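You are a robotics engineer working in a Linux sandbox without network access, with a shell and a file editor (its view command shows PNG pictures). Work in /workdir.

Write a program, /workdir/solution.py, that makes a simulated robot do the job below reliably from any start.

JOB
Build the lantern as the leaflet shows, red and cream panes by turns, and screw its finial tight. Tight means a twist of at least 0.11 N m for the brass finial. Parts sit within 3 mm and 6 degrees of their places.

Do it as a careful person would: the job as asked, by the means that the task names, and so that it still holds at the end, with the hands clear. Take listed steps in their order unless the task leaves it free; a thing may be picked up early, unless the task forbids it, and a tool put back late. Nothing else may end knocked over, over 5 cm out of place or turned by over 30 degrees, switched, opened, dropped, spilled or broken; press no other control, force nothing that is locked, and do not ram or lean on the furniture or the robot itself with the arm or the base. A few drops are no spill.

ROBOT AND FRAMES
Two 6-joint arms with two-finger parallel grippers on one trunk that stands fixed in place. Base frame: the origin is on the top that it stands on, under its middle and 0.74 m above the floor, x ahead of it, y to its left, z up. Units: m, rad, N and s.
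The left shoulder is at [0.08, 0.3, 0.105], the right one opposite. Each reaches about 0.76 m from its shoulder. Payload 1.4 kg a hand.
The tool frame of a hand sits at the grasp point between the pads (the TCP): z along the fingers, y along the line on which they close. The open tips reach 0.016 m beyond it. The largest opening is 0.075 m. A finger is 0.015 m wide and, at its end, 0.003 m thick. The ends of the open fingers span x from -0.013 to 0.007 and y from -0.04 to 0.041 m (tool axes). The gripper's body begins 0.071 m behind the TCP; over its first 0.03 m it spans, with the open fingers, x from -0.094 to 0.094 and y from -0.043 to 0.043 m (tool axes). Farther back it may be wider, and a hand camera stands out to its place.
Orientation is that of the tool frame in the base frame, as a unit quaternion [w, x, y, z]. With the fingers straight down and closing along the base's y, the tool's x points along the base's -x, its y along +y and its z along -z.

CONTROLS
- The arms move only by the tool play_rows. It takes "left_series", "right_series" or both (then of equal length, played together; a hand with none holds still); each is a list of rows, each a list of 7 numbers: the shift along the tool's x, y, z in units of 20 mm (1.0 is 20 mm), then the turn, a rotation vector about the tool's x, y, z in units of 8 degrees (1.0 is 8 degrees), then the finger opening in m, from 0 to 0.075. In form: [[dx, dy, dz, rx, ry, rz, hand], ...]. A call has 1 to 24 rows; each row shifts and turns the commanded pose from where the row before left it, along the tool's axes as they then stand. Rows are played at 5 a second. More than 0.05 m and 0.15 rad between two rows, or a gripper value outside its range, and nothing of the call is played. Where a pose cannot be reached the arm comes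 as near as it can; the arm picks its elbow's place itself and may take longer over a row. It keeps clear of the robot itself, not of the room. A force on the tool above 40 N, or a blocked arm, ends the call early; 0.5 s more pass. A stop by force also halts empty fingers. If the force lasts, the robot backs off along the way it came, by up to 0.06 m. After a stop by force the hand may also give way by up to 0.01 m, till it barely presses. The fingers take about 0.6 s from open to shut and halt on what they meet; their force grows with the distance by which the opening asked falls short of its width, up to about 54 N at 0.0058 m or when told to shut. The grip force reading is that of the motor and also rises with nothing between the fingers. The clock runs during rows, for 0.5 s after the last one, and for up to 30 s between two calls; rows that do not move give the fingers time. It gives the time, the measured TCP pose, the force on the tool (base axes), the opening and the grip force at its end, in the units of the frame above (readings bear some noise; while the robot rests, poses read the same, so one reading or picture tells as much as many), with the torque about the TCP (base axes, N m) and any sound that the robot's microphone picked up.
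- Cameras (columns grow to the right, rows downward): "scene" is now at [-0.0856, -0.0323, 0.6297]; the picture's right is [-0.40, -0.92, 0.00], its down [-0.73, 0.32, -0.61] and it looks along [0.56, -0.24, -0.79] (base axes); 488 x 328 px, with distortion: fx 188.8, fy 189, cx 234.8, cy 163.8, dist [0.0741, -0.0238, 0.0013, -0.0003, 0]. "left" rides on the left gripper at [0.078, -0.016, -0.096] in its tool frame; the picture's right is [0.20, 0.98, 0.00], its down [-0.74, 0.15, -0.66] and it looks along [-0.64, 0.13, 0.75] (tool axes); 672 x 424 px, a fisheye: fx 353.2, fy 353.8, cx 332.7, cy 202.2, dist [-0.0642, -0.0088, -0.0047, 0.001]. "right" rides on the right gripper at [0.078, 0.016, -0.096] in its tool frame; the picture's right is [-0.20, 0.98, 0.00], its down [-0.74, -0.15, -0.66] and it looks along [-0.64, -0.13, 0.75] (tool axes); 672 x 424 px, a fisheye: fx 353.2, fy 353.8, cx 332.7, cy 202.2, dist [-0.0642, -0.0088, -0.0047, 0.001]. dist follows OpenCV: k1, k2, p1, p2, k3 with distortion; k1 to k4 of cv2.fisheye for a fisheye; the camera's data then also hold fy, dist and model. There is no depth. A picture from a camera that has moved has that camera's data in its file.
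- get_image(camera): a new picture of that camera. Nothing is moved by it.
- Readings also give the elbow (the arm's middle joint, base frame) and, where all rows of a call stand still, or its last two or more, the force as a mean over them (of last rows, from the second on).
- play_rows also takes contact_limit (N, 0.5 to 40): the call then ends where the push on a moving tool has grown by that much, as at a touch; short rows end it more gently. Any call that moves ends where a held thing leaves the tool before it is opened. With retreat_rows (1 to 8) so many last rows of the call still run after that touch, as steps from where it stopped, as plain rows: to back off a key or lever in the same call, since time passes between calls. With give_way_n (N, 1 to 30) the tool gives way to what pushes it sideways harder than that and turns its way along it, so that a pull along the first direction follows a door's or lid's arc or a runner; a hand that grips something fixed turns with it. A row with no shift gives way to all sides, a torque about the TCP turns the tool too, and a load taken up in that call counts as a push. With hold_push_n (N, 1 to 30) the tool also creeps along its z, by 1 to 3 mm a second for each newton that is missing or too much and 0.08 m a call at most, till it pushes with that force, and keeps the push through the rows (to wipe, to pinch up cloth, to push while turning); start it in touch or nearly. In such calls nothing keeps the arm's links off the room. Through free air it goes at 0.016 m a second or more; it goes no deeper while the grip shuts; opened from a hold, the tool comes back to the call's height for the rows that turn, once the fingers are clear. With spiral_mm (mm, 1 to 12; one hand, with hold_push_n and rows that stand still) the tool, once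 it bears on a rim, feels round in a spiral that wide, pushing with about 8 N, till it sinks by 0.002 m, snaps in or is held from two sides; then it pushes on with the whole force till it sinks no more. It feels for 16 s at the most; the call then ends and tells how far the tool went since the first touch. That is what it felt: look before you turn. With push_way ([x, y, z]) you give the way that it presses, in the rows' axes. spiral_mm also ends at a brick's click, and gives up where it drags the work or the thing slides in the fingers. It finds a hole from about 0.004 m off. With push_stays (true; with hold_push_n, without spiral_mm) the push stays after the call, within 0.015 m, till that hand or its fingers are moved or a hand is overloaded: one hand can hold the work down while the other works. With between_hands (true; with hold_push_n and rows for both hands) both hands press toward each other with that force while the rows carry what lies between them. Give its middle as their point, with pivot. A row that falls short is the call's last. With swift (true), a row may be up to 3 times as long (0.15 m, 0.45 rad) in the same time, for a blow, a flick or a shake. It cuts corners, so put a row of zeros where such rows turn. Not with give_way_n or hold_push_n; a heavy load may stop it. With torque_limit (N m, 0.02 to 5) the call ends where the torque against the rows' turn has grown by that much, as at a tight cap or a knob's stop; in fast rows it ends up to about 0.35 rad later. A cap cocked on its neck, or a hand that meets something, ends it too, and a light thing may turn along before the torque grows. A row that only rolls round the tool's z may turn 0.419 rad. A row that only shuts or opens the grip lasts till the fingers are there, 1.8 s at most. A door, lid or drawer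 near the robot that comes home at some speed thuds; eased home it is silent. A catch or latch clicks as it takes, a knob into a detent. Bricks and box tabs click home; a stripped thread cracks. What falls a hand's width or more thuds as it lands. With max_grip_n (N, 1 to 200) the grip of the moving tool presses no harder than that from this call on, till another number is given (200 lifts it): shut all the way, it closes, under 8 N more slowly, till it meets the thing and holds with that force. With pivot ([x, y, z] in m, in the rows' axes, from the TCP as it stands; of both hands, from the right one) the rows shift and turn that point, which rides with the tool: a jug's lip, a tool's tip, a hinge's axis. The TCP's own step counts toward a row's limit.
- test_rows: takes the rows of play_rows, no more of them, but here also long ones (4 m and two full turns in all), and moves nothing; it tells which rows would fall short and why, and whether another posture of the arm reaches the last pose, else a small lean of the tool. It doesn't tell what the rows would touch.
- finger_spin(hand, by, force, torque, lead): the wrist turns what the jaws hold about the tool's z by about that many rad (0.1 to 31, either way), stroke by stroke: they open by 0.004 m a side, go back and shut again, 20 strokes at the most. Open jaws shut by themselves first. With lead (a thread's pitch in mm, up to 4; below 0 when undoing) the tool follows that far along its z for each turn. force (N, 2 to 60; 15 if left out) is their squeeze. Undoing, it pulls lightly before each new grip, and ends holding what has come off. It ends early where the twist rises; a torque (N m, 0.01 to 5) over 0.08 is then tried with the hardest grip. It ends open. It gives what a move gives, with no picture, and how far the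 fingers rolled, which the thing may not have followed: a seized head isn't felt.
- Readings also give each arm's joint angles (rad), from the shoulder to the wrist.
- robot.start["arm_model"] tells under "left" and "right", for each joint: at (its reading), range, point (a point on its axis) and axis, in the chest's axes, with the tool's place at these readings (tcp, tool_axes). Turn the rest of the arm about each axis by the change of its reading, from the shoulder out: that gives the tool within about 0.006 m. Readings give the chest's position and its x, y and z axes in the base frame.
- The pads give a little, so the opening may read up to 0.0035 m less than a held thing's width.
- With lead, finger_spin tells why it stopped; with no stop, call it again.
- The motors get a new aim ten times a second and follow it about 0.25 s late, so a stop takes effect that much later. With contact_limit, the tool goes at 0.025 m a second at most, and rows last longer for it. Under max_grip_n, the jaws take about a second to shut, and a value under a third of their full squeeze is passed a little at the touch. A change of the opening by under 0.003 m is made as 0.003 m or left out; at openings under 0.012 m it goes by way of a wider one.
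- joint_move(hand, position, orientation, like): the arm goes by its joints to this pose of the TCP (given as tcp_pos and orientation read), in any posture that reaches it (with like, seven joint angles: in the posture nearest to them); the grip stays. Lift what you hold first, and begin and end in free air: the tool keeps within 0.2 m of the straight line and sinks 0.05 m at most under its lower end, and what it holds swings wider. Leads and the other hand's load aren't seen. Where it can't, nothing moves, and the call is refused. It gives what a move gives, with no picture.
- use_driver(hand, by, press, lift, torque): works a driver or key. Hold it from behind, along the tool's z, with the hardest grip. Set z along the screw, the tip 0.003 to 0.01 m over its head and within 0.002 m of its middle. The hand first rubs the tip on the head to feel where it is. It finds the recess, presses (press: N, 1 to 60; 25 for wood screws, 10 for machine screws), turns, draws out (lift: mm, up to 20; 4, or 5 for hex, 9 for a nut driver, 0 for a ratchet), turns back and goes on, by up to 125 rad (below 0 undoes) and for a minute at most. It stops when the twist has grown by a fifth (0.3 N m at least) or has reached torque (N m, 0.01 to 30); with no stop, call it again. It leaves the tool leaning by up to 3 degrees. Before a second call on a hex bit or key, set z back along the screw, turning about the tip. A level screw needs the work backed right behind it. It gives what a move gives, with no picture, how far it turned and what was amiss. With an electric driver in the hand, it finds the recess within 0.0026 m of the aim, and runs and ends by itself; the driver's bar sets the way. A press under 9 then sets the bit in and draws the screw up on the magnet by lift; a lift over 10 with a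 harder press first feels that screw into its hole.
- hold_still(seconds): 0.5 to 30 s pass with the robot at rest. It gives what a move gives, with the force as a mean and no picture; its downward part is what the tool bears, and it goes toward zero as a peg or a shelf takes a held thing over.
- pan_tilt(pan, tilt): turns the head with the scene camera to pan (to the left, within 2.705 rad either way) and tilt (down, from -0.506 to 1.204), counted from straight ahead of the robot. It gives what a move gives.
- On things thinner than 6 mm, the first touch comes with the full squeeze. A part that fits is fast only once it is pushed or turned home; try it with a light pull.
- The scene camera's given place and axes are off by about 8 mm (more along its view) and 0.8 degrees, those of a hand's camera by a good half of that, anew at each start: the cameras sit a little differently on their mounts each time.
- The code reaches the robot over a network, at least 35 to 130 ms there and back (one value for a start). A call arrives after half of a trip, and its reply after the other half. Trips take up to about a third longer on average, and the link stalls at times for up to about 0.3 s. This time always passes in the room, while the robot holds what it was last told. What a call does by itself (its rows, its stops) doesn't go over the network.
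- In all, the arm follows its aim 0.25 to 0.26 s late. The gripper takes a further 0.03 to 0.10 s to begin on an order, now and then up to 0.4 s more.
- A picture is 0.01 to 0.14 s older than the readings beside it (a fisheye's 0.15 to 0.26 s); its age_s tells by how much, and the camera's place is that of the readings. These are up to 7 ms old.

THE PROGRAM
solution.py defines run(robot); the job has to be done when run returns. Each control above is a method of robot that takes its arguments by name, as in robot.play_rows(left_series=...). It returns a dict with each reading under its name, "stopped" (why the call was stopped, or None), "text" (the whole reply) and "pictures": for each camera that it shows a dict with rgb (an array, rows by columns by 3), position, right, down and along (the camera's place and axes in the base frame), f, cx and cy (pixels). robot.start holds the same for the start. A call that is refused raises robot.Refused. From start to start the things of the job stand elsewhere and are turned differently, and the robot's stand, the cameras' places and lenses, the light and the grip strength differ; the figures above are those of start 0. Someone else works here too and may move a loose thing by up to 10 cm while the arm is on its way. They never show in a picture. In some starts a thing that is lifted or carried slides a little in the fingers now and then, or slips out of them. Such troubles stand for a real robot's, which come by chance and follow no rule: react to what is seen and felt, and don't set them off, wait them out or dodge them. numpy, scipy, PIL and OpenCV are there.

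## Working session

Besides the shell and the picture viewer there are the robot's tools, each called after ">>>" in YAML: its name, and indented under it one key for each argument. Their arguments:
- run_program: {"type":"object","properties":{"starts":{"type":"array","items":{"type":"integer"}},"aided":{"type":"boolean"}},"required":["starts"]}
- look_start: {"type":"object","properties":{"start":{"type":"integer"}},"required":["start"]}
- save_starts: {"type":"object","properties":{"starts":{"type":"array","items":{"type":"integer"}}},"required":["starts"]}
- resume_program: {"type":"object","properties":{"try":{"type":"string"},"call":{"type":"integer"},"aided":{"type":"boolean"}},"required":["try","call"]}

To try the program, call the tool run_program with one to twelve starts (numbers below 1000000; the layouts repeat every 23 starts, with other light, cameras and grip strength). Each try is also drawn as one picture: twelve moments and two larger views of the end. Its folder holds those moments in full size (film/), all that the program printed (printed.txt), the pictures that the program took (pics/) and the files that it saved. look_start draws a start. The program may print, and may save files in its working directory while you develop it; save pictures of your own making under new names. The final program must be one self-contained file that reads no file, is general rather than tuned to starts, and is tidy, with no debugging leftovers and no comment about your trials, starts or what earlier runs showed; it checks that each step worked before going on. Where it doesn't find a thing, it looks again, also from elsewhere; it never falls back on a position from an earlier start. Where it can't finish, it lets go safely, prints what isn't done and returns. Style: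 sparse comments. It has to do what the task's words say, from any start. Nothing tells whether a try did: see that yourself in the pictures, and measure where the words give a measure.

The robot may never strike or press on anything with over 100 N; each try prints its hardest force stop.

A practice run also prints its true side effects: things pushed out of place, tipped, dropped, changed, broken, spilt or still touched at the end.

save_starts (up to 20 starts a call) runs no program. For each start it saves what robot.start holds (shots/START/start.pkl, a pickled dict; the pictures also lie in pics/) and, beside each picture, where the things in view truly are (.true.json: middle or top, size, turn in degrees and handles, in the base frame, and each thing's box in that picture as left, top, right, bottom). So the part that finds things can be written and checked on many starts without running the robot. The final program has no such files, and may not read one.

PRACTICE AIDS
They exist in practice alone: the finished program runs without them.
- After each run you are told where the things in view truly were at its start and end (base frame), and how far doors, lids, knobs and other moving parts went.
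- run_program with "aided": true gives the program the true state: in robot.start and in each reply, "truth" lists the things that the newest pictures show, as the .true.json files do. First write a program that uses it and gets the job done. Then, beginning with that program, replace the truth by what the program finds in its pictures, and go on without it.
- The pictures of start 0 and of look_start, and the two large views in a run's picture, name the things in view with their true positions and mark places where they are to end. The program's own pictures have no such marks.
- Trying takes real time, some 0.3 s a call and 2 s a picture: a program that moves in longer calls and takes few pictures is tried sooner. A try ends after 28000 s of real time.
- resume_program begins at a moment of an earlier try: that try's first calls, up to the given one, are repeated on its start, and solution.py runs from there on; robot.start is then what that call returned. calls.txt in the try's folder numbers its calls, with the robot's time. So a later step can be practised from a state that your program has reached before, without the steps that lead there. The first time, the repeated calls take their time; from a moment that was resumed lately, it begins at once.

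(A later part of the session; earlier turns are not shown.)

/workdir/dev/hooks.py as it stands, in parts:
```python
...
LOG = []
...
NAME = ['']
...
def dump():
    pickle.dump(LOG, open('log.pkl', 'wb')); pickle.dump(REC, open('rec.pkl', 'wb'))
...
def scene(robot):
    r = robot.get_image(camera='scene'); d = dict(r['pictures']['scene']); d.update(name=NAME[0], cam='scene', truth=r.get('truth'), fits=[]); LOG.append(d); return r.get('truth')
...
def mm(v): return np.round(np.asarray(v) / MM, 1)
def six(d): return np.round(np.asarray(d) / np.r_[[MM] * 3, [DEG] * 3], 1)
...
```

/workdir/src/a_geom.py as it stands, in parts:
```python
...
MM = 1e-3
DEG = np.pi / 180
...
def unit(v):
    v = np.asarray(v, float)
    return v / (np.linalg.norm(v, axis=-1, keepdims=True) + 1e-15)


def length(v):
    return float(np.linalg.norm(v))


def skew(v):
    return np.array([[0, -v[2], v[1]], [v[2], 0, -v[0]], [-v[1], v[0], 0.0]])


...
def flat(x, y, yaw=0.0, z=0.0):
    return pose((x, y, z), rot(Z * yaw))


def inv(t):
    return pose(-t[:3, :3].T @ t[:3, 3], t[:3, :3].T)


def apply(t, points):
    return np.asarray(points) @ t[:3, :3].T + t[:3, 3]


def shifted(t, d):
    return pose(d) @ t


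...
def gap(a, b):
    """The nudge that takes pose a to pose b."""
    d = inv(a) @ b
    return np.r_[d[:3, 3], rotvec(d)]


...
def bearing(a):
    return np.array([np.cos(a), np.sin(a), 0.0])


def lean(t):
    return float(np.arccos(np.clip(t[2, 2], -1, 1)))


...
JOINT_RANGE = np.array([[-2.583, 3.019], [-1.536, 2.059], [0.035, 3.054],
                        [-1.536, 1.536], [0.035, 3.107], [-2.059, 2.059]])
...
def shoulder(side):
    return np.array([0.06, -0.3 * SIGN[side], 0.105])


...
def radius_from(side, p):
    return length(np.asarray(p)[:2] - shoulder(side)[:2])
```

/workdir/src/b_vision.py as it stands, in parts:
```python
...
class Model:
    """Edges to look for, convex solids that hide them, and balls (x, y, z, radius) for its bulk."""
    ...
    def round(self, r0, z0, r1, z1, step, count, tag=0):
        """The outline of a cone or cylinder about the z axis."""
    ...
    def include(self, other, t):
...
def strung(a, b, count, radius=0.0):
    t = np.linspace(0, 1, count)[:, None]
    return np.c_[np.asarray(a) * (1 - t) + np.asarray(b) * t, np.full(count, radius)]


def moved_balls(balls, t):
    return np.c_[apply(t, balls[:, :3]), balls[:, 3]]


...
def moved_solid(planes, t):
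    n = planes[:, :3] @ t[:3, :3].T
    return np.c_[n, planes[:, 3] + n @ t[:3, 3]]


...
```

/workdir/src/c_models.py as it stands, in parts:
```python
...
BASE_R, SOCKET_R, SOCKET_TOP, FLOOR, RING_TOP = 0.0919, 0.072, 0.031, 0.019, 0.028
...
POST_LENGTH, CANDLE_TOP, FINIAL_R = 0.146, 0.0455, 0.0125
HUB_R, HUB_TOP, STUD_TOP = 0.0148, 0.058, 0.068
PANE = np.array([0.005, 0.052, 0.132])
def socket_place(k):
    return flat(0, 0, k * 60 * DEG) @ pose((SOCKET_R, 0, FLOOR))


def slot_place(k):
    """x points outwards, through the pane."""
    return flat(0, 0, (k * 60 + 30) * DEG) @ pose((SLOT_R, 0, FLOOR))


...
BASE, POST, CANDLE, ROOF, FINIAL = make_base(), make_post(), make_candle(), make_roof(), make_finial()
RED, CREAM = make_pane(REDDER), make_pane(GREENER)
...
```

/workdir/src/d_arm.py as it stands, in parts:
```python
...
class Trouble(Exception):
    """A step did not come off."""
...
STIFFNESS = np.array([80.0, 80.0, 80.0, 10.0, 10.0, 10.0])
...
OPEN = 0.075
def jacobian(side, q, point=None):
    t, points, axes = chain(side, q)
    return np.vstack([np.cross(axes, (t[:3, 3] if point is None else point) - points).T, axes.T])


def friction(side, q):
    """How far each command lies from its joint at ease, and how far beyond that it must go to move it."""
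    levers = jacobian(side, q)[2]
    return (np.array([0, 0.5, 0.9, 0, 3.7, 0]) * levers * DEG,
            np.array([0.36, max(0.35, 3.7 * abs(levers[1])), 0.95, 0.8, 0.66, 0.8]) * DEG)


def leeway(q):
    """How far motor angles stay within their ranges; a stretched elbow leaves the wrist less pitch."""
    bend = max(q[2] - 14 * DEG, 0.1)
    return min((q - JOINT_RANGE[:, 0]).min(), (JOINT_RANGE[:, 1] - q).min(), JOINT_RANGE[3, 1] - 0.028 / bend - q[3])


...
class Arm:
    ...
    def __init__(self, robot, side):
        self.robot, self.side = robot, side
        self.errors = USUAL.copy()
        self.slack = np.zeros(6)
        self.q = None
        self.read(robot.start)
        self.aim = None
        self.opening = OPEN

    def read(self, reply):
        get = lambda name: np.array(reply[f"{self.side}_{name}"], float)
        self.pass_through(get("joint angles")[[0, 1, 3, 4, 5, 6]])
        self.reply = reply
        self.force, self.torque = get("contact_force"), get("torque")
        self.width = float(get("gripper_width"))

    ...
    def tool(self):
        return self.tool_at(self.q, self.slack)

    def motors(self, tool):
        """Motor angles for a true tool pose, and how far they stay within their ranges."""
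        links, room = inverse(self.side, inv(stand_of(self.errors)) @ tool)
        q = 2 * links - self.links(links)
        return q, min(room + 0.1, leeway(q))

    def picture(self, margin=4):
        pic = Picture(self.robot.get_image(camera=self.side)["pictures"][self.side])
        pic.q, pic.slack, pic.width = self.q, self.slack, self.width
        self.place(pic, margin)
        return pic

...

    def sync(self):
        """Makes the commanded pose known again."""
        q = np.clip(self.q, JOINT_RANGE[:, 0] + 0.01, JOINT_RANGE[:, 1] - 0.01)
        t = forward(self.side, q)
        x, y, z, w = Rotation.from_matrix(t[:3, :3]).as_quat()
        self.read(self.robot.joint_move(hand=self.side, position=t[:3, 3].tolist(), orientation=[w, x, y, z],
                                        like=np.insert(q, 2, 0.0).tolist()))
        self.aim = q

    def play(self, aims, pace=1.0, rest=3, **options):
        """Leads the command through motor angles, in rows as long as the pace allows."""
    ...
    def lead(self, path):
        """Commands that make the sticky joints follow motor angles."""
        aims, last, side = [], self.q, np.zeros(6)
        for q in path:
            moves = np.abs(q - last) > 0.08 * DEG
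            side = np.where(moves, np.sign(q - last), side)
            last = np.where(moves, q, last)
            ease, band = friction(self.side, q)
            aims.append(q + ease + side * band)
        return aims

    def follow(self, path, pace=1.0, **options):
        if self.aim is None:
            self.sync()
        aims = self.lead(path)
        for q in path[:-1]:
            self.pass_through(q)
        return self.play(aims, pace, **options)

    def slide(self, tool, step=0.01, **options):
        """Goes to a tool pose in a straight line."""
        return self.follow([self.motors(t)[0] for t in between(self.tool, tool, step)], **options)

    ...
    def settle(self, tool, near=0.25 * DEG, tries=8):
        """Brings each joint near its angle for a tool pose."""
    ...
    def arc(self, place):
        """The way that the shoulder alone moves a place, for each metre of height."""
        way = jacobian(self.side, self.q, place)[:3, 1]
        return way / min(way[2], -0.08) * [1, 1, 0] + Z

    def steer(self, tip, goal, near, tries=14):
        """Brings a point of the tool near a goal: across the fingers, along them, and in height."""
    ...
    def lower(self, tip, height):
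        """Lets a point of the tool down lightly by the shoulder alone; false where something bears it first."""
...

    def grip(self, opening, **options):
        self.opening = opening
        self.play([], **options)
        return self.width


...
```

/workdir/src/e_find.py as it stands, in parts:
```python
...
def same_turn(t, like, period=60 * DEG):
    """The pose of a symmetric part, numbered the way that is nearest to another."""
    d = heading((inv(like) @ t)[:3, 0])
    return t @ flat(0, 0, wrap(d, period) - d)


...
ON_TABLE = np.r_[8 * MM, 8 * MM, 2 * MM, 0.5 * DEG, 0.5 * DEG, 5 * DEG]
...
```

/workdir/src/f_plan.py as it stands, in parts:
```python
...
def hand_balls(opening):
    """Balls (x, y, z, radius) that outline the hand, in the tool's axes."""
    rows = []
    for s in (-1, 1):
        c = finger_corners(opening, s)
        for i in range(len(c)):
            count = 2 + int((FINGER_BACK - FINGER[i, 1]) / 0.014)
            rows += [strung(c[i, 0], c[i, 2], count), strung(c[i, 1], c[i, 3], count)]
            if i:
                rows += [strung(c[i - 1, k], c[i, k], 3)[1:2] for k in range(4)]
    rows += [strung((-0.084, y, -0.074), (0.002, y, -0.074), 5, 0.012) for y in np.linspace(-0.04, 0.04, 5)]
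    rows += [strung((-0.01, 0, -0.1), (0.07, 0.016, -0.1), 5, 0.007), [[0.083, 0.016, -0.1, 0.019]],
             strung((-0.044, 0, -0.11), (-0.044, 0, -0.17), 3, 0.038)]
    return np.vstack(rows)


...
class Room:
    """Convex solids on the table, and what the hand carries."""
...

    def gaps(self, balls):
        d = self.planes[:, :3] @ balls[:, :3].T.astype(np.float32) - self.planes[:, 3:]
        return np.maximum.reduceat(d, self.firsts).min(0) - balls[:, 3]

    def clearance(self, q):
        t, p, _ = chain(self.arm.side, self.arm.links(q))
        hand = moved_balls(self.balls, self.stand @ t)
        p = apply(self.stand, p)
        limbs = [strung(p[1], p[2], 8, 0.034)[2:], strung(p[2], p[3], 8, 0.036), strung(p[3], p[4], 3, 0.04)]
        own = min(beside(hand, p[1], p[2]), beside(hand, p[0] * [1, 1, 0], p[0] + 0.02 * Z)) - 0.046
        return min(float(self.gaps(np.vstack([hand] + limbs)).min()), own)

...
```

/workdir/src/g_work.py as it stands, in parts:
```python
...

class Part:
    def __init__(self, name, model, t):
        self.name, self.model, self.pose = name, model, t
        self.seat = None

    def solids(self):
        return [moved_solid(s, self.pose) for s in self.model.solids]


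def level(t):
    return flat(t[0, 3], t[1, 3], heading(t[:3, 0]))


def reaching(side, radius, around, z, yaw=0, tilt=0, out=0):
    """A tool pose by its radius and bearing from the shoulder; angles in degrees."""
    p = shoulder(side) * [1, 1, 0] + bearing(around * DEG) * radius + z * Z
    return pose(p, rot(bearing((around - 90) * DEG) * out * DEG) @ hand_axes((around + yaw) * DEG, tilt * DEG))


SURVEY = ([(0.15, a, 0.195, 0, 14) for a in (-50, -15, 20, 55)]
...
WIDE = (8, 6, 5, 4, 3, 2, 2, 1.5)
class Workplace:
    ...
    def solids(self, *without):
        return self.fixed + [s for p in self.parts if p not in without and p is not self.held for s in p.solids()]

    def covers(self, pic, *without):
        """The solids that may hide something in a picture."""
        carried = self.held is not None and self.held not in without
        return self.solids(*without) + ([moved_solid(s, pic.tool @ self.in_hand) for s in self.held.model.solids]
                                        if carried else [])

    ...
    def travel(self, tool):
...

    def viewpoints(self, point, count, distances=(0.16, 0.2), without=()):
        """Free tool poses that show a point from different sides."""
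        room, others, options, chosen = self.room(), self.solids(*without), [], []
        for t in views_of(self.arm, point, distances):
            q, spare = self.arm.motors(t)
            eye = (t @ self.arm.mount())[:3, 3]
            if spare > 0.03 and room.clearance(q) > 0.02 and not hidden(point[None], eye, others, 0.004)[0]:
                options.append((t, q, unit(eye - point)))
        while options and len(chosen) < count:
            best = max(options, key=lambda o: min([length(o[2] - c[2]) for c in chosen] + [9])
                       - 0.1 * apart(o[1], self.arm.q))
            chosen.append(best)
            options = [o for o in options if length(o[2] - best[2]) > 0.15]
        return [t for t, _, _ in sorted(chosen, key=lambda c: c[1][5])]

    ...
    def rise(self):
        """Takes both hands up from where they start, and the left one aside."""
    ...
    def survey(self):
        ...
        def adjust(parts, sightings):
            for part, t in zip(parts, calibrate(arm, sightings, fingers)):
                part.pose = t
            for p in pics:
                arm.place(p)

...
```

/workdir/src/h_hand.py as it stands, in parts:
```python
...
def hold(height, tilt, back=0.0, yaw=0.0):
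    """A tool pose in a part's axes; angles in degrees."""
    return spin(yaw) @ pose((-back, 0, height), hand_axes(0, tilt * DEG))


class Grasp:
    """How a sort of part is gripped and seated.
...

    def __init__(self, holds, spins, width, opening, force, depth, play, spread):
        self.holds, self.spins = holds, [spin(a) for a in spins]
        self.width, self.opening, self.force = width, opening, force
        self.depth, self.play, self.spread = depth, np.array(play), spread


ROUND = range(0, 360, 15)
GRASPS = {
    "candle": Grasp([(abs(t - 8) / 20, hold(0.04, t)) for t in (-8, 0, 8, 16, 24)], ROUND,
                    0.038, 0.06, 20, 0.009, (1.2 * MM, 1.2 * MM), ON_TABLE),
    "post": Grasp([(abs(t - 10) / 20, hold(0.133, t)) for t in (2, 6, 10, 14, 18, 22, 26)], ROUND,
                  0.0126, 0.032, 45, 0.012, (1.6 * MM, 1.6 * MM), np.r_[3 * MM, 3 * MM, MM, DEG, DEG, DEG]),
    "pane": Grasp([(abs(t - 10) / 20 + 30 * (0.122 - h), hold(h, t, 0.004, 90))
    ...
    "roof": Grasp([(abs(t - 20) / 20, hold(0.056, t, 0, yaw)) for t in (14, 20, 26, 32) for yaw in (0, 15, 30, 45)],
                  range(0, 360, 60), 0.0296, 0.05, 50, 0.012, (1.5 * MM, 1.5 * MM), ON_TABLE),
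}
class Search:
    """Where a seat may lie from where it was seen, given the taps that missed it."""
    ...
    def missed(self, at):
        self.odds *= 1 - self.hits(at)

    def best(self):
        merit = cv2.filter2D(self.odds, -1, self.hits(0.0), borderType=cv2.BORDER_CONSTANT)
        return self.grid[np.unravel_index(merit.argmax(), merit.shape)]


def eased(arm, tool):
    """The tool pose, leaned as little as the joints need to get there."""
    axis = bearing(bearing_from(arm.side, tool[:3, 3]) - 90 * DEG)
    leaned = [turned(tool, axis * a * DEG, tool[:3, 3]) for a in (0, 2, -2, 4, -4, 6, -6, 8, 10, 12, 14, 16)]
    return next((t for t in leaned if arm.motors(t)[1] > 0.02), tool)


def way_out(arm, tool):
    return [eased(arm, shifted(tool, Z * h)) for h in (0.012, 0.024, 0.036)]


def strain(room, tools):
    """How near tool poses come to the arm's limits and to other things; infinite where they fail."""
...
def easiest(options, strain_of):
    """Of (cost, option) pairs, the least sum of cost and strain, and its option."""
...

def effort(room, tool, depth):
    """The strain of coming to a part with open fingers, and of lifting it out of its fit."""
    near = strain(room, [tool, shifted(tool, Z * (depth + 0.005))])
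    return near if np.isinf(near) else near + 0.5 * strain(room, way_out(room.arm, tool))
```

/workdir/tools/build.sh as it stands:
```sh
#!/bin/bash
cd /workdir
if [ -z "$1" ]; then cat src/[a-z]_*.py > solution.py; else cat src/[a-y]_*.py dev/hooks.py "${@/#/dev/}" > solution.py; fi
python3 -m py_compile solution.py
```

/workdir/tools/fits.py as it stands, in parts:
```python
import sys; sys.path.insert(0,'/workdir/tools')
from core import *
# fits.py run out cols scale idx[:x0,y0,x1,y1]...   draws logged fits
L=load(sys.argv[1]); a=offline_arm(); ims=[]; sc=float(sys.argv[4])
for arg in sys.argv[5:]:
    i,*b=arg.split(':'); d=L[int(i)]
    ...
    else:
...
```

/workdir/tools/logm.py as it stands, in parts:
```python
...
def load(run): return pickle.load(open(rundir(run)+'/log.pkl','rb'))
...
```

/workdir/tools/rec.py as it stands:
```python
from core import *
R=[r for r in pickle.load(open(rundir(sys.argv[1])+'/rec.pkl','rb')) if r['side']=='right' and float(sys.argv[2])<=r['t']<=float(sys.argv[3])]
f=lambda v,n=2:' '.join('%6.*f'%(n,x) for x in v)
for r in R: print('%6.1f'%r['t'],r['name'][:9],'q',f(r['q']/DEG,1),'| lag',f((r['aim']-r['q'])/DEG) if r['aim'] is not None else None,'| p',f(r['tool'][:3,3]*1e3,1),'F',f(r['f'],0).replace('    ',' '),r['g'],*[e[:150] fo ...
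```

```bash
cd /workdir; python3 - <<'EOF'
p='src/g_work.py'; s=open(p).read()
a=s.index('class Part:'); b=s.index('def level(t)')
s=s[:a]+'''class Part:
    """A loose part with its pose, or one that sits on a host."""

    def __init__(self, name, model, t=None):
        self.name, self.model = name, model
        self.leave(t)

    def leave(self, t, host=None):
        self.place, self.host = t, host

    @property
    def pose(self):
        return self.place if self.host is None else self.host.pose @ self.place

    def solids(self):
        return [moved_solid(s, self.pose) for s in self.model.solids]


'''+s[b:]
s=s.replace('''        return self.fixed + [s for p in self.parts if p not in without and p is not self.held for s in p.solids()]''',
'''        return self.fixed + [s for p in self.parts if p.place is not None and p not in without
                             and self.held not in (p, p.host or p) for s in p.solids()]''')
s=s.replace("                part.pose = t\n","                part.leave(t)\n")
open(p,'w').write(s)
p='src/f_plan.py'; s=open(p).read()
s=s.replace("rows += [strung(c[i - 1, k], c[i, k], 3)[1:2] for k in range(4)]","rows += [strung(c[i - 1, k], c[i, k], n)[1:-1] for k, n in enumerate((3, 3, 6, 3))]")
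open(p,'w').write(s)
p='src/c_models.py'; s=open(p).read()
s=s.replace("HUB_R, HUB_TOP, STUD_TOP = 0.0148, 0.058, 0.068","ROOF_Z, HUB_R, HUB_TOP, STUD_TOP = 0.153, 0.0148, 0.058, 0.068")
open(p,'w').write(s)
p='src/d_arm.py'; s=open(p).read()
s=s.replace('''    def grip(self, opening, **options):''','''    def relax(self):
        self.play([self.q + friction(self.side, self.q)[0]], rest=0)

    def grip(self, opening, **options):''')
open(p,'w').write(s)
p='src/h_hand.py'; s=open(p).read()
s=s.replace('''GRASPS = {
''','''GRASPS = {
    "base": Grasp([(abs(t - 4) / 20, hold(0.0378, t)) for t in (-4, 4, 12)], ROUND,
                  0.0462, 0.062, 40, 0.012, (0, 0), ON_TABLE),
''')
a=s.index('def effort(room')
s=s[:a]+'''def effort(room, shut, tool, depth):
    """The strain of coming to a part with open fingers, and of lifting it out of its fit with shut ones."""
    near = strain(room, [tool, shifted(tool, Z * (depth + 0.005))])
    return near if np.isinf(near) else near + 0.5 * (strain(room, way_out(room.arm, tool)) + strain(shut, [tool]))
'''
open(p,'w').write(s)
EOF
cat > src/i_build.py <<'EOF'


class Lost(Trouble):
    """A part is not where it was."""

    def __init__(self, part):
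        super().__init__(f"the {part.name} is not where it was")
        self.part = part


NEARBY = np.r_[2 * MM, 2 * MM, 1.2 * MM, 0.3 * DEG, 0.3 * DEG, 0.6 * DEG]
ORIGIN = np.zeros(3)


class Hand(Workplace):
    """Takes parts and seats them."""

    def best_spin(self, part, t, g):
        """The least effort of holding a part at a pose, and the turn of it that gives this."""
        grasp = GRASPS[part.name]
        room, shut = (Room(self.arm, self.solids(part), None, o) for o in (grasp.opening, grasp.width))
        return easiest([(0, s) for s in grasp.spins], lambda s: effort(room, shut, t @ s @ g, grasp.depth))

    def best_hold(self, part, target):
        def both_ends(g):
            cost = self.best_spin(part, target, g)[0]
            return cost if np.isinf(cost) else cost + self.best_spin(part, part.pose, g)[0]

        g = easiest(GRASPS[part.name].holds, both_ends)[1]
        if g is None:
            raise Trouble(f"the hand can't get at the {part.name}")
        return self.best_spin(part, part.pose, g)[1] @ g

    def see(self, part):
        """Looks at a loose part once more; gives how far it was off."""
        pic, before = self.arm.picture(), part.pose
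        f = fit(pic, part.model, before, GRASPS[part.name].spread, WIDE, self.covers(pic, part))
        if f.match < 0.4:
            raise Lost(part)
        part.leave(f.pose)
        return length(gap(before, f.pose)[:3])

    def lantern(self):
        """The base with what is built on it."""
        m = Model().include(BASE, np.eye(4))
        for part in self.parts:
            if part.host is self.base and part.name in ("post", "roof"):
                m.include(part.model, part.place)
            elif part.host is self.base:
                m.solids += [moved_solid(s, part.place) for s in part.model.solids]
        return m

    def see_lantern(self, pic):
        built = [p for p in self.parts if self.base in (p, p.host)]
        f = fit(pic, self.lantern(), level(self.base.pose), NEARBY, WIDE, self.covers(pic, *built))
        if f.seen > 40 and f.match < 0.45:
            raise Lost(self.base)
        if f.seen > 40:
            self.base.leave(f.pose)

    def see_held(self, pic, least=0.0):
        """Finds how the part lies in the fingers; a change under least doesn't count."""
        part, t = self.held, pic.tool @ self.in_hand
        about_pads = np.eye(6)
        about_pads[:3, 3:] = skew(inv(self.in_hand)[:3, 3])
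        spread = about_pads @ np.diag(np.r_[[1.5 * MM] * 3, [DEG] * 3] ** 2) @ about_pads.T
        f = fit(pic, part.model, t, spread, WIDE, self.solids())
        if f.seen > 20 and f.match > 0.4 and length(gap(t, f.pose)[:3]) > least:
            self.in_hand = inv(pic.tool) @ f.pose

    def check_grip(self):
        if abs(self.arm.width - GRASPS[self.held.name].width) > 0.003:
            part, self.held = self.held, None
            raise Lost(part)

    def take(self, part, g):
        arm, grasp = self.arm, GRASPS[part.name]
        arm.opening = grasp.opening
        self.travel(way_out(arm, part.pose @ g)[-1])
        self.see(part)
        arm.sync()
        way_in = way_out(arm, part.pose @ g)[1::-1] + [shifted(part.pose @ g, Z * 0.001)]
        arm.follow([arm.motors(t)[0] for t in way_in], pace=0.25, rest=0)
        arm.steer(ORIGIN, (part.pose @ g)[:3, 3], [MM, 1.2 * MM, 1.5 * MM])
        arm.play([], rest=2)
        self.see(part)
        arm.grip(0, max_grip_n=grasp.force, rest=6)
        self.held, self.in_hand = part, inv(arm.tool) @ part.pose
        self.check_grip()
        arm.slide(shifted(arm.tool, Z * (grasp.depth + 0.006)), step=0.004, pace=0.15)
        self.check_grip()
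        self.see_held(arm.picture())

    def let_go(self, t, host=None):
        arm, grasp = self.arm, GRASPS[self.held.name]
        arm.relax()
        arm.grip(grasp.width + 0.004, rest=6)
        arm.grip(grasp.opening - 0.004, rest=2)
        self.held.leave(t, host)
        self.held = None
        arm.follow([arm.motors(t)[0] for t in way_out(arm, arm.tool)], pace=0.3)

    def set_down(self, t):
        """Puts what the hand holds on the table."""
        arm = self.arm
        self.travel(shifted(t @ inv(self.in_hand), Z * 0.018))
        self.check_grip()
        arm.slide(shifted(t @ inv(self.in_hand), Z * 0.002), step=0.004, pace=0.15, rest=0)
        arm.lower(self.in_hand[:3, 3], t[2, 3] - 0.006)
        self.let_go(arm.tool @ self.in_hand)

    def put(self, seat):
        """Brings what the hand holds to its seat on the base, and taps until it sinks in."""
        arm, part, grasp = self.arm, self.held, GRASPS[self.held.name]
        seat = seat @ self.best_spin(part, self.base.pose @ seat, inv(self.in_hand))[1]

        def over(height, aside=ORIGIN):
            return shifted(self.base.pose @ seat @ inv(self.in_hand), Z * height + aside)

        outside = 0.02 * unit(self.base.pose[:3, :3] @ seat[:3, 3] * [1, 1, 0]) if part.name == "pane" else 0.006 * Z
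        self.travel(eased(arm, over(grasp.depth + 0.005, outside)))
        self.check_grip()
        if part is not self.roof:
            pic = arm.picture()
            self.see_lantern(pic)
            self.see_held(pic, 0.0 if part.name == "pane" else 1.5 * MM)
        arm.sync()
        search, tip = Search(grasp.play), self.in_hand[:3, 3]
        across = unit(over(0)[:3, 1] * [1, 1, 0])
        axes = np.array([across, np.cross(Z, across)])

        def rim():
            return (self.base.pose @ seat)[:3, 3] + Z * grasp.depth

        def aim(aside):
            return arm.steer(tip, rim() + aside + 0.0035 * arm.arc(rim()), np.r_[grasp.play / 2, 1.6 * MM])

        for tap in range(30):
            aside = search.best() @ axes
            arm.slide(over(grasp.depth + 0.004, aside), pace=0.15, rest=0)
            if part is self.roof:
                arm.settle(over(grasp.depth + 0.0035, aside))
            elif tap % 8 == 0:
                aim(aside)
                arm.play([], rest=2)
                self.see_lantern(arm.picture())
            self.check_grip()
            if not aim(aside):
                arm.sync()
                continue
            here = apply(arm.tool, tip) - rim()
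            if arm.lower(tip, rim()[2] - 0.005) and length((apply(arm.tool, tip) - rim())[:2]) < 0.007:
                break
            search.missed(axes @ (here - arm.arc(rim()) * here[2]))
        else:
            raise Trouble(f"the {part.name} doesn't go in")
        arm.slide(over(-0.001, (apply(arm.tool, tip) - rim()) * [1, 1, 0]), step=0.002, pace=0.08, rest=0)
        arm.lower(tip, rim()[2] - grasp.depth - 0.003)
        self.let_go(seat, self.base)
        self.see_lantern(arm.picture())


class Builder(Hand):
    def handy_place(self):
        """A free place for the base at which the hand reaches all its seats with ease."""
        now, options = level(self.base.pose), []
        room = Room(self.arm, self.solids(self.base, self.candle))
        for radius, around in itertools.product(np.arange(0.23, 0.305, 0.01), np.arange(-40, 50, 2) * DEG):
            t = same_turn(flat(*(shoulder("right") + radius * bearing(around))[:2], around), now)
            clear = room.gaps(moved_balls(BASE.balls, t), table=False).min()
            options.append((abs(radius - 0.27) + 0.1 * length(gap(now, t)[:3]) + 3 * max(0.0, 0.03 - clear)
                            + max(0.0, 0.22 - length(gap(t, self.roof.pose)[:2])), t))
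        return min(options, key=lambda o: o[0])[1]

    def draw_base_near(self):
        target = self.handy_place()
        self.take(self.base, self.best_hold(self.base, target))
        self.set_down(target)
        self.base.leave(level(self.base.pose))
        self.see(self.base)

    def install(self, part, seat):
        g = self.best_hold(part, self.base.pose @ seat)
        if part is self.roof:
            self.arm.opening = OPEN
            self.travel(shifted(self.base.pose @ seat @ self.best_spin(part, self.base.pose @ seat, g)[1] @ g, Z * 0.016))
            self.see_lantern(self.arm.picture())
        self.take(part, g)
        self.put(seat)

    def far_first(self, places):
        return sorted(places, key=lambda t: -radius_from("right", (self.base.pose @ t)[:3, 3]))

    def steps(self):
        yield self.install, self.candle, pose(Z * FLOOR)
        yield (self.draw_base_near,)
        posts = sorted(self.posts, key=lambda p: p.pose[1, 3] + 0.3 * p.pose[0, 3])
        for post, seat in zip(posts, self.far_first([socket_place(k) for k in range(6)])):
            yield self.install, post, seat
        for model, first in ((RED, 0), (CREAM, 1)):
            panes = [p for p in self.panes if p.model is model]
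            for pane, seat in zip(panes, self.far_first([slot_place(k) for k in range(first, 6, 2)])):
                yield self.install, pane, seat
        yield self.install, self.roof, pose(Z * ROOF_Z)
EOF
python3 - <<'EOF'
p='/workdir/src/f_plan.py'; s=open(p).read()
s=s.replace('''    def gaps(self, balls):
        d = self.planes[:, :3] @ balls[:, :3].T.astype(np.float32) - self.planes[:, 3:]
        return np.maximum.reduceat(d, self.firsts).min(0) - balls[:, 3]''','''    def gaps(self, balls, table=True):
        d = self.planes[:, :3] @ balls[:, :3].T.astype(np.float32) - self.planes[:, 3:]
        return np.maximum.reduceat(d, self.firsts)[0 if table else 1:].min(0) - balls[:, 3]''')
open(p,'w').write(s)
EOF
cat > dev/trace.py <<'EOF'
import traceback
OUT=open('trace.txt','w')
def say(*a): print(*a,file=OUT); OUT.flush()
CALLS=[0]
class Counted:
    def __init__(s,r): s.r=r; s.start=r.start; s.Refused=r.Refused
    def __getattr__(s,n):
        f=getattr(s.r,n)
        def g(**k):
            o=f(**k); CALLS[0]+=1; return o
        return g
MID={'base':.016,'candle':.032,'post':.073,'pane':.065,'roof':.034,'finial':.0205}
def truth_of(a,name,near,within=.06):
    c=[t for t in (getattr(a,'truth',None) or []) if t['name'].endswith(name) and length(np.array(t['centre'])-near)<within]
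    return min(c,key=lambda t:length(np.array(t['centre'])-near)) if c else None
def tcheck(w,part,t):
    p=apply(t,Z*MID[part.name]); u=truth_of(w.arm,part.name,p)
    if not u: return 'no truth'
    return 'true-est %s tilt %s/%.1f'%(mm(np.array(u['centre'])-p-OFF[0]),u['tilt'],lean(t)/DEG)
OFF=[np.zeros(3)]
LAST=[None]
_fit2=fit
def fit(*a,**k):
    LAST[0]=_fit2(*a,**k); return LAST[0]
def wrap_method(cls,name,before=None,after=None):
    f=getattr(cls,name)
    def g(self,*a,**k):
        b=before(self,*a,**k) if before else None
        try: r=f(self,*a,**k)
        except Trouble as e:
            if after:
                try: after(self,b,e,*a,**k)
                except Exception: pass
            raise
        if after: after(self,b,r,*a,**k)
        return r
    setattr(cls,name,g)
lf=lambda:'%.2f/%d'%(LAST[0].match,LAST[0].seen)
now=lambda a:'t%.0f c%d'%(a.reply['time_s'],CALLS[0])
def _take(w,part,g):
    NAME[0]='take '+part.name; say('TAKE',part.name,mm(part.pose[:2,3]),'tilt %d h %.3f'%(round(np.arccos(-g[2,2])/DEG),g[2,3]),now(w.arm))
wrap_method(Hand,'take',_take,lambda w,b,r,*a:say('  taken',r or '',w.arm.width,w.arm.reply['right_grip_force']))
wrap_method(Hand,'see',lambda w,p:p.pose,lambda w,b,r,p:say('  see',len(LOG)-1,six(gap(b,LAST[0].pose)),lf(),tcheck(w,p,LAST[0].pose)))
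def _sl(w,b,r,pic):
    u=truth_of(w.arm,'lantern base',w.base.pose[:3,3],.2)
    d=np.array(u['centre'])-apply(w.base.pose,Z*.016) if u else None
    if u and length(d)<.008: OFF[0]=d
    say('  lantern',pic.index,six(gap(b,LAST[0].pose)),lf(),'true-est',mm(d) if u else None)
wrap_method(Hand,'see_lantern',lambda w,p:w.base.pose,_sl)
wrap_method(Hand,'see_held',lambda w,p,*a:w.in_hand,lambda w,b,r,pic,*a:say('  held',pic.index,six(gap(pic.tool@b,LAST[0].pose)),lf(),'used' if b is not w.in_hand else 'kept',tcheck(w,w.held,pic.tool@w.in_hand)))
CUR={}
def _put(w,seat): NAME[0]='put '+w.held.name; CUR.update(w=w,seat=seat,part=w.held); say(' PUT',now(w.arm))
wrap_method(Hand,'put',_put,lambda w,b,r,seat:say('  DONE',r or '',tcheck(w,CUR['part'],w.base.pose@seat)))
def _steer(a,b,r,tip,goal,*x,**k):
    if not r: say('  steer failed',mm(goal-apply(a.tool,tip)),(a.q/DEG).round(),now(a))
wrap_method(Arm,'steer',None,_steer)
def _rel(a,tip):
    w=CUR['w']; c=unit(a.tool[:3,1]*[1,1,0]); return mm(np.array([c,np.cross(Z,c),Z])@(apply(a.tool,tip)-(w.base.pose@CUR['seat'])[:3,3]))
def _lower(a,b,r,tip,h):
    if b is not None: say('  lower',b,'->',_rel(a,tip),r,'F',a.force[2],now(a))
wrap_method(Arm,'lower',lambda a,tip,h:_rel(a,tip) if NAME[0].startswith('put') else None,_lower)
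def save(w,fn):
    pickle.dump(dict(errors=w.arm.errors,slack=w.arm.slack,opening=w.arm.opening,fixed=w.fixed,off=OFF[0],held=w.parts.index(w.held) if w.held else None,in_hand=w.in_hand,
        parts=[(p.name,next(n for n,v in globals().items() if v is p.model),p.place,w.parts.index(p.host) if p.host else None) for p in w.parts]),open(fn,'wb'))
def restore(w,fn):
    d=pickle.load(open(fn,'rb')); w.arm.errors,w.arm.slack,w.arm.opening,w.fixed,OFF[0],w.in_hand=d['errors'],d['slack'],d['opening'],d['fixed'],d['off'],d['in_hand']
    w.parts=[Part(n,globals()[m],t) for n,m,t,h in d['parts']]
    for p,(n,m,t,h) in zip(w.parts,d['parts']): p.host=None if h is None else w.parts[h]
    one=lambda n:[p for p in w.parts if p.name==n]
    w.base,w.roof,w.candle,w.finial=(one(n)[0] for n in('base','roof','candle','finial')); w.posts,w.panes=one('post'),one('pane')
    w.held=None if d['held'] is None else w.parts[d['held']]; CALLS[0]=int(fn.split('_c')[-1].split('.')[0])
EOF
cat > dev/p2.py <<'EOF'
def probe(robot):
    robot=Counted(robot); w=Builder(robot); NAME[0]='survey'; done=0
    try:
        w.rise(); w.survey()
        for step,*args in w.steps():
            save(w,'state_c%d.pkl'%CALLS[0]); step(*args); done+=1
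        save(w,'state_c%d.pkl'%CALLS[0])
    except Exception as e:
        print('TROUBLE after',done,NAME[0],repr(e)); say(traceback.format_exc()); scene(robot); w.arm.picture()
    print('steps',done,now(w.arm))
EOF
tools/build.sh trace.py p2.py
```

```text
(no output)
```

>>> run_program:
  starts: [0]
  aided: true

```text
start 0: the program ran to its end; ended at 172 s after 106 calls; force stops 0; side effects: ln candle is still touched; picture: runs/020_start0/film.png
truly, at the start (base frame, m): lantern base middle [0.372, -0.174, 0.016], turned 179.0 degrees; electric candle middle [0.133, -0.448, 0.033], turned -54.0 degrees; lantern post middle [0.207, 0.069, 0.075], turned -90.0 degrees; red silk pane middle [0.227, -0.382, 0.069], turned -90.0 degrees; lantern post middle [0.207, 0.023, 0.075], turned -90.0 degrees; cream silk pane middle [0.362, -0.382, 0.069], turned -90.0 degrees; lantern post middle [0.207, -0.023, 0.075], turned -90.0 degrees; red silk pane middle [0.272, -0.382, 0.069], turned -90.0 degrees; lantern post middle [0.253, 0.069, 0.075], turned -90.0 degrees; cream silk pane middle [0.407, -0.382, 0.069], turned -90.0 degrees; lantern post middle [0.253, 0.023, 0.075], turned -90.0 degrees; red silk pane middle [0.317, -0.382, 0.069], turned -90.0 degrees; lantern post middle [0.253, -0.023, 0.075], turned -90.0 degrees; cream silk pane middle [0.452, -0.382, 0.069], turned -90.0 degrees; lantern roof middle [0.37, 0.024, 0.034], turned -95.0 degrees; brass finial middle [0.34, -0.464, 0.012], turned -85.0 degrees
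truly, at the end (base frame, m): lantern base middle [0.317, -0.198, 0.016], turned -158.0 degrees; electric candle middle [0.205, -0.03, 0.144], turned 128.0 degrees; lantern post middle [0.207, 0.069, 0.075], turned -90.0 degrees; red silk pane middle [0.227, -0.382, 0.069], turned -90.0 degrees; lantern post middle [0.207, 0.023, 0.075], turned -90.0 degrees; cream silk pane middle [0.362, -0.382, 0.069], turned -90.0 degrees; lantern post middle [0.197, -0.008, 0.074], turned -91.0 degrees; red silk pane middle [0.272, -0.382, 0.069], turned -90.0 degrees; lantern post middle [0.253, 0.069, 0.075], turned -90.0 degrees; lantern post middle [0.253, 0.023, 0.075], turned -90.0 degrees; red silk pane middle [0.317, -0.382, 0.069], turned -90.0 degrees; lantern post middle [0.253, -0.023, 0.075], turned -90.0 degrees; lantern roof middle [0.37, 0.024, 0.034], turned -95.0 degrees; model leg middle [0.223, 0.348, 0.033], turned -90.0 degrees; model leg middle [0.271, 0.348, 0.033], turned -90.0 degrees; stone plinth middle [0.285, 0.533, 0.008], turned -90.0 degrees
TROUBLE after 2 take post Lost('the post is not where it was')
steps 2 t172 c106
```

```bash
cd /workdir; cat runs/020_start0/trace.txt | cut -c1-180; python3 tools/fits.py 20 /workdir/view/a.png 3 0.7 24 25 26 27 28 29; cd tools; python3 rec.py 20 120 175 | cut -c1-180
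```

```text
TAKE candle [ 118.9 -450.9] tilt 8 h 0.040 t72 c42
  see 18 [ 0.9  1.6 -0.6  0.  -0.1  0. ] 0.86/112 true-est [13.2  1.1  0.4] tilt 0/0.3
  see 19 [ 0.  -1.4  0.6 -0.3 -0.   0.2] 0.79/111 true-est [13.1  2.4 -0.2] tilt 0/0.6
  held 20 [ 1.1 -0.8 -0.4  0.  -0.3  0. ] 0.69/71 used true-est [12.7  3.1  0.3] tilt 0/0.4
  taken  0.0369 16.0
 PUT t97 c52
  lantern 21 [ 1.1  0.9 -0.  -0.  -0.2  0.1] 0.89/257 true-est [13.3  0.8  0. ]
  held 21 [-0.1 -0.  -0.3  0.4  0.1  0. ] 0.63/71 kept true-est [13.1  0.7  0.9] tilt 1/0.3
  lantern 22 [-0.5 -0.8  0.4 -0.   0.  -0.1] 0.88/260 true-est [12.9  1.7 -0.4]
  lower [-0.3 -1.  11.7] -> [0.1 0.5 2.5] True F 0.0 t121 c70
  lower [ 0.  -0.5  0.1] -> [-0.  -0.4 -1.6] False F 2.9 t127 c75
  lantern 23 [-0.1  0.3  0.6 -0.1  0.1  0. ] 0.85/301 true-est [13.2  1.6 -0.9]
  DONE  true-est [13.3  0.6 -0.9] tilt 0/0.2
TAKE base [ 358.9 -175.6] tilt 12 h 0.038 t133 c80
  see 24 [ 0.7  0.8 -1.5  0.3 -0.2  0.1] 0.90/259 true-est [13.4  0.6  0.5] tilt 0/0.3
  see 25 [-0.8 -0.7  0.6 -0.2  0.1 -0.1] 0.84/240 true-est [13.2  1.7 -0.1] tilt 0/0.1
  held 26 [ 0.5  0.   0.  -0.3 -0.4 -0.1] 0.63/331 used true-est [12.3  1.  -2. ] tilt 2/1.4
  taken  0.0458 32.1
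  see 27 [ 0.8 -1.2  0.6 -0.2 -0.1 -0.1] 0.91/276 true-est [12.3  1.2 -0.6] tilt 0/0.2
TAKE post [194.9 -23.1] tilt 10 h 0.133 t167 c102
  see 28 [-1.1  3.7  0.1 -0.2 -0.2 -0. ] 0.14/111 true-est [ 3.5 11.1 -1.1] tilt 16/0.3
  taken the post is not where it was 0.0367 32.2
Traceback (most recent call last):
  File "solution.py", line 1842, in probe
    save(w,'state_c%d.pkl'%CALLS[0]); step(*args); done+=1
                                      ~~~~^^^^^^^
  File "solution.py", line 1706, in install
    self.take(part, g)
    ~~~~~~~~~^^^^^^^^^
  File "solution.py", line 1794, in g
    try: r=f(self,*a,**k)
           ~^^^^^^^^^^^^^
  File "solution.py", line 1598, in take
    self.see(part)
    ~~~~~~~~^^^^^^
  File "solution.py", line 1794, in g
    try: r=f(self,*a,**k)
           ~^^^^^^^^^^^^^
  File "solution.py", line 1557, in see
    raise Lost(part)
<run_path>.Lost: the post is not where it was

 121.1 put candl q   23.0   16.3   99.5   54.9   89.1   -3.3 | lag  -0.17   1.00  -0.22   0.23  -0.00   0.00 | p  358.0 -176.3   61.8 F   0   0   0 0.0369
 122.9 put candl q   23.0   15.6  100.9   53.2   89.1   -3.2 | lag  -0.03  -1.51   1.21  -1.04   0.02  -0.10 | p  358.4 -176.1   59.3 F   2   1   1 0.0369
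 124.2 put candl q   22.9   15.8  101.0   53.1   89.1   -3.3 | lag   0.06   1.46  -0.34   0.11  -0.00   0.11 | p  358.1 -176.3   57.7 F  -2  -1   1 0.0369
 125.0 put candl q   22.9   16.0  100.9   53.3   89.1   -3.3 | lag   0.00   1.52  -0.11  -0.17  -0.00   0.00 | p  358.0 -176.3   57.2 F  -3  -1   3 0.0369
 125.9 put candl q   23.0   16.0  100.8   53.3   89.1   -3.3 | lag  -0.06   1.69  -0.10   0.00  -0.00   0.00 | p  358.5 -176.1   57.6 F  -3  -1   3 0.0369
 126.7 put candl q   23.0   16.0  100.8   53.3   89.1   -3.3 | lag   0.00   1.84  -0.22   0.00  -0.00   0.00 | p  358.5 -176.1   57.6 F  -2  -1   3 0.0369
 127.5 put candl q   22.9   15.9  100.8   53.4   89.1   -3.3 | lag   0.06  -0.10  -0.22  -0.11  -0.00   0.00 | p  358.2 -176.2   57.9 F  -2  -1  -1 0.0369
 129.6 put candl q   23.1   15.9  100.7   53.4   89.1   -3.2 | lag  -0.11  -0.10  -0.16  -0.11  -0.00  -0.11 | p  358.4 -176.1   58.1 F  -0   0   0 0.0419
 130.8 put candl q   22.8   15.9  100.7   53.4   89.0   -3.3 | lag   0.17  -0.10  -0.16  -0.11   0.11   0.00 | p  358.3 -175.8   58.1 F  -0  -0   0 0.0559
 133.2 put candl q   23.1   15.2   94.0   61.3   89.1   -3.3 | lag   0.20  -1.80  -1.18   0.86  -0.08  -0.04 | p  358.4 -176.0   91.5 F   0  -0  -2 0.0559
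 143.0 take base q   22.3   10.7  103.8   50.6   91.3   11.0 | lag   0.31   1.04   0.18   1.22  -0.60  -0.96 | p  358.2 -176.1   72.7 F  -0   0   1 0.0619
 144.0 take base q   22.2   10.6  103.7   50.6   91.4   11.1 | lag   0.42   1.15   0.30   1.22  -0.71  -1.07 | p  358.8 -176.1   73.7 F  -1   0   0 0.0619
 145.8 take base q   22.2   12.7  109.2   43.4   91.0   10.6 | lag   0.06   1.05   0.90  -1.25  -0.68  -0.58 | p  357.8 -175.8   39.3 F   0  -1   1 0.0619
 146.7 take base q   22.3   13.1  109.2   42.7   91.0   10.7 | lag   0.29   0.97  -0.23  -0.86  -0.02  -0.11 | p  360.1 -174.9   37.2 F  -2  -1  -1 0.0619
 147.5 take base q   22.4   13.0  109.1   42.9   91.1   10.7 | lag   0.31  -1.11   0.81  -0.23  -0.13   0.00 | p  360.0 -174.6   38.2 F   2   2   0 0.0619
 148.3 take base q   22.4   13.1  109.3   42.9   91.1   10.7 | lag   0.00  -0.27   0.80   0.00  -0.02   0.00 | p  358.8 -175.1   36.7 F   3   1   2 0.0619
 149.4 take base q   22.4   13.1  109.3   42.8   91.1   10.7 | lag   0.00  -0.27   0.80   0.11  -0.02   0.00 | p  359.1 -174.9   36.7 F   3   0   3 0.0619
 151.9 take base q   22.4   13.1  109.3   42.8   91.3   10.7 | lag   0.00  -0.27   0.80   0.11  -0.19   0.00 | p  359.2 -175.3   36.7 F   2   0   2 0.0458
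 154.8 take base q   22.1   12.9  107.5   47.0   91.3   10.7 | lag  -0.24  -2.23  -2.27   0.70  -0.03   0.01 | p  352.8 -177.9   45.5 F  -2  -1  -8 0.0458
 157.2 take base q   22.9    3.0  119.3   45.8   86.8  -11.9 | lag  -0.09  -0.92  -0.02  -0.20  -0.70  -1.13 | p  307.2 -198.6   43.9 F   0   0  -5 0.0458
 158.4 take base q   22.5    2.9  120.9   44.1   86.8  -12.1 | lag  -0.40  -1.71   1.05  -2.32  -0.04  -0.94 | p  305.5 -199.9   37.5 F   0   3   1 0.0458
 159.2 take base q   22.7    3.1  121.0   44.0   86.8  -12.0 | lag  -0.17   1.24  -0.34   0.11  -0.00  -0.11 | p  305.2 -200.1   36.3 F  -3  -2   3 0.0458
 160.0 take base q   22.8    3.1  121.0   44.0   86.8  -12.0 | lag  -0.11   1.41  -0.22   0.00  -0.00   0.00 | p  305.2 -200.1   36.3 F  -3  -1   4 0.0458
 160.8 take base q   22.8    3.1  121.0   44.0   86.8  -12.0 | lag   0.00   1.56  -0.22   0.00  -0.00   0.00 | p  305.2 -200.1   36.3 F  -3  -1   4 0.0458
 161.7 take base q   22.9    3.1  120.9   44.1   86.8  -12.0 | lag  -0.11  -0.13  -0.10  -0.11  -0.00   0.00 | p  305.2 -199.6   36.7 F  -2  -0  -2 0.0458
 163.7 take base q   22.8    3.0  120.9   44.1   86.8  -12.0 | lag   0.00  -0.01  -0.10  -0.11  -0.00   0.00 | p  305.3 -199.5   37.2 F   1   0   1 0.0497
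 164.7 take base q   22.9    3.0  120.9   44.1   86.8  -12.0 | lag  -0.11  -0.01  -0.10  -0.11  -0.00   0.00 | p  305.3 -199.5   37.2 F  -1  -1  -0 0.0577
 167.1 take base q   22.6    0.9  114.8   52.5   86.9  -12.0 | lag  -0.21  -1.21  -1.35   0.95  -0.09  -0.01 | p  305.0 -200.0   71.7 F  -0   1  -2 0.0577
 171.8 take post q   64.1    9.8   82.6   75.2   87.3   -8.3 | lag   0.31   0.32  -1.00   0.65   0.77   0.82 | p  195.5  -22.6  168.5 F  -1  -2  -2 0.0367
```

View /workdir/view/a.png

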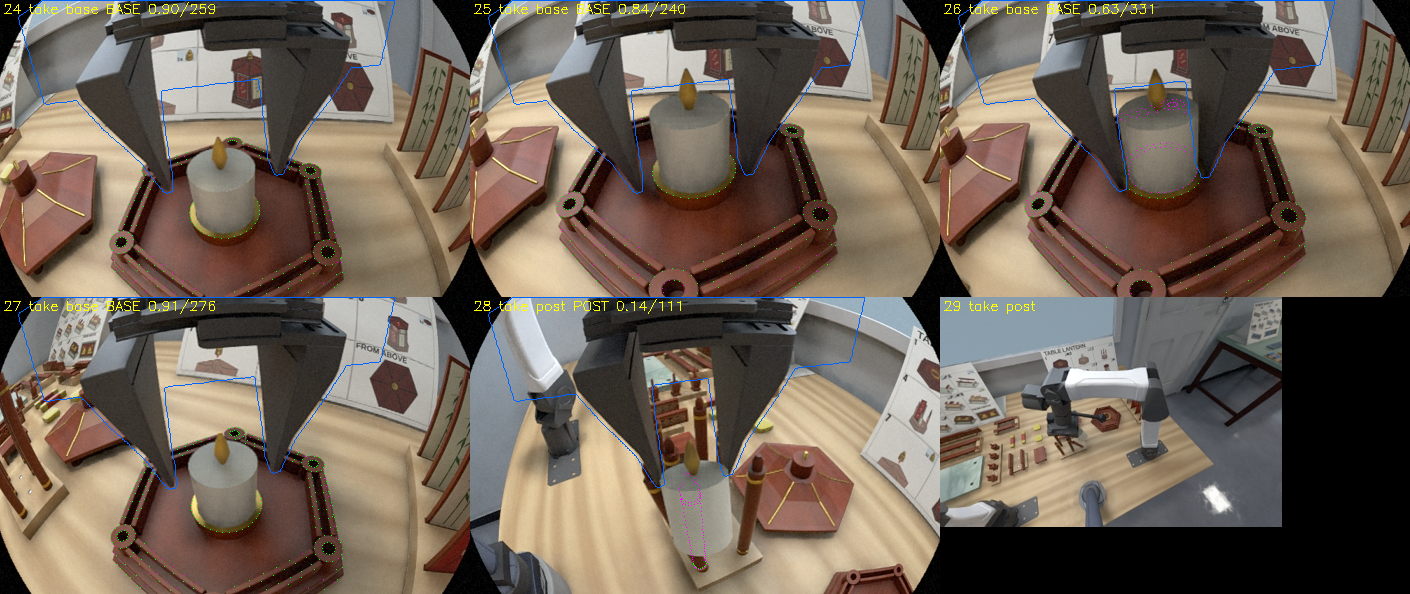

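```bash
cd /workdir; python3 - <<'EOF'
p='src/d_arm.py'; s=open(p).read()
a=s.index('def friction(side, q):'); b=s.index('def leeway')
s=s[:a]+s[b:]
s=s.replace('''    def sync(self):''','''    def friction(self, q):
        """How far each command lies from its joint at ease, and how far beyond that it must go to move it."""
        levers = jacobian(self.side, q)[2]
        return (levers * (np.array([0, 0.5, 0.9, 0, 3.7, 0]) * DEG + self.load / STIFFNESS),
                np.array([0.36, max(0.35, 3.7 * abs(levers[1])), 0.95, 0.8, 0.66, 0.8]) * DEG)

    def sync(self):''')
s=s.replace("friction(self.side, self.q)","self.friction(self.q)").replace("friction(self.side, q)","self.friction(q)")
s=s.replace("        self.opening = OPEN\n","        self.opening, self.load = OPEN, 0.0\n")
s=s.replace('''        q = np.clip(self.q, JOINT_RANGE[:, 0] + 0.01, JOINT_RANGE[:, 1] - 0.01)''','''        q = np.clip(self.q + self.friction(self.q)[0], JOINT_RANGE[:, 0] + 0.01, JOINT_RANGE[:, 1] - 0.01)''')
open(p,'w').write(s)
p='src/h_hand.py'; s=open(p).read()
s=s.replace("depth, play, spread):","depth, play, spread, weight=0.0):").replace("self.depth, self.play, self.spread = depth, np.array(play), spread","self.depth, self.play, self.spread, self.weight = depth, np.array(play), spread, weight")
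s=s.replace("0.012, (0, 0), ON_TABLE),","0.012, (0, 0), ON_TABLE, 5.0),").replace("(1.5 * MM, 1.5 * MM), ON_TABLE),","(1.5 * MM, 1.5 * MM), ON_TABLE, 2.0),")
open(p,'w').write(s)
p='src/g_work.py'; s=open(p).read()
s=s.replace('''    def viewpoints(self''','''    def open_to(self, opening):
        """Sets the empty fingers, once nothing stands in their way."""
        rooms = [self.room(opening=o) for o in np.linspace(self.arm.opening, opening, 4)]
        for _ in range(5):
            if min(room.clearance(self.arm.q) for room in rooms) < min(0.005, rooms[0].clearance(self.arm.q)) - MM:
                self.arm.slide(eased(self.arm, shifted(self.arm.tool, Z * 0.015)), rest=0)
        self.arm.opening = opening

    def viewpoints(self''')
open(p,'w').write(s)
p='src/i_build.py'; s=open(p).read()
s=s.replace("        arm.opening = grasp.opening\n","        self.open_to(grasp.opening)\n").replace("self.arm.opening = OPEN","self.open_to(OPEN)")
s=s.replace("        self.check_grip()\n        arm.slide(shifted(arm.tool, Z * (grasp","        self.check_grip()\n        arm.load = grasp.weight\n        arm.slide(shifted(arm.tool, Z * (grasp")
s=s.replace("part, self.held = self.held, None","part, self.held, self.arm.load = self.held, None, 0.0")
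s=s.replace("        arm.relax()\n","        arm.load = 0.0\n        arm.relax()\n")
s=s.replace('''        f = fit(pic, part.model, t, spread, WIDE, self.solids())''','''        f = fit(pic, part.model, t, spread, WIDE, self.solids() + [s for p in self.parts if p.host is part for s in p.solids()])''')
open(p,'w').write(s)
EOF
tools/build.sh trace.py p2.py
```

```text
(no output)
```

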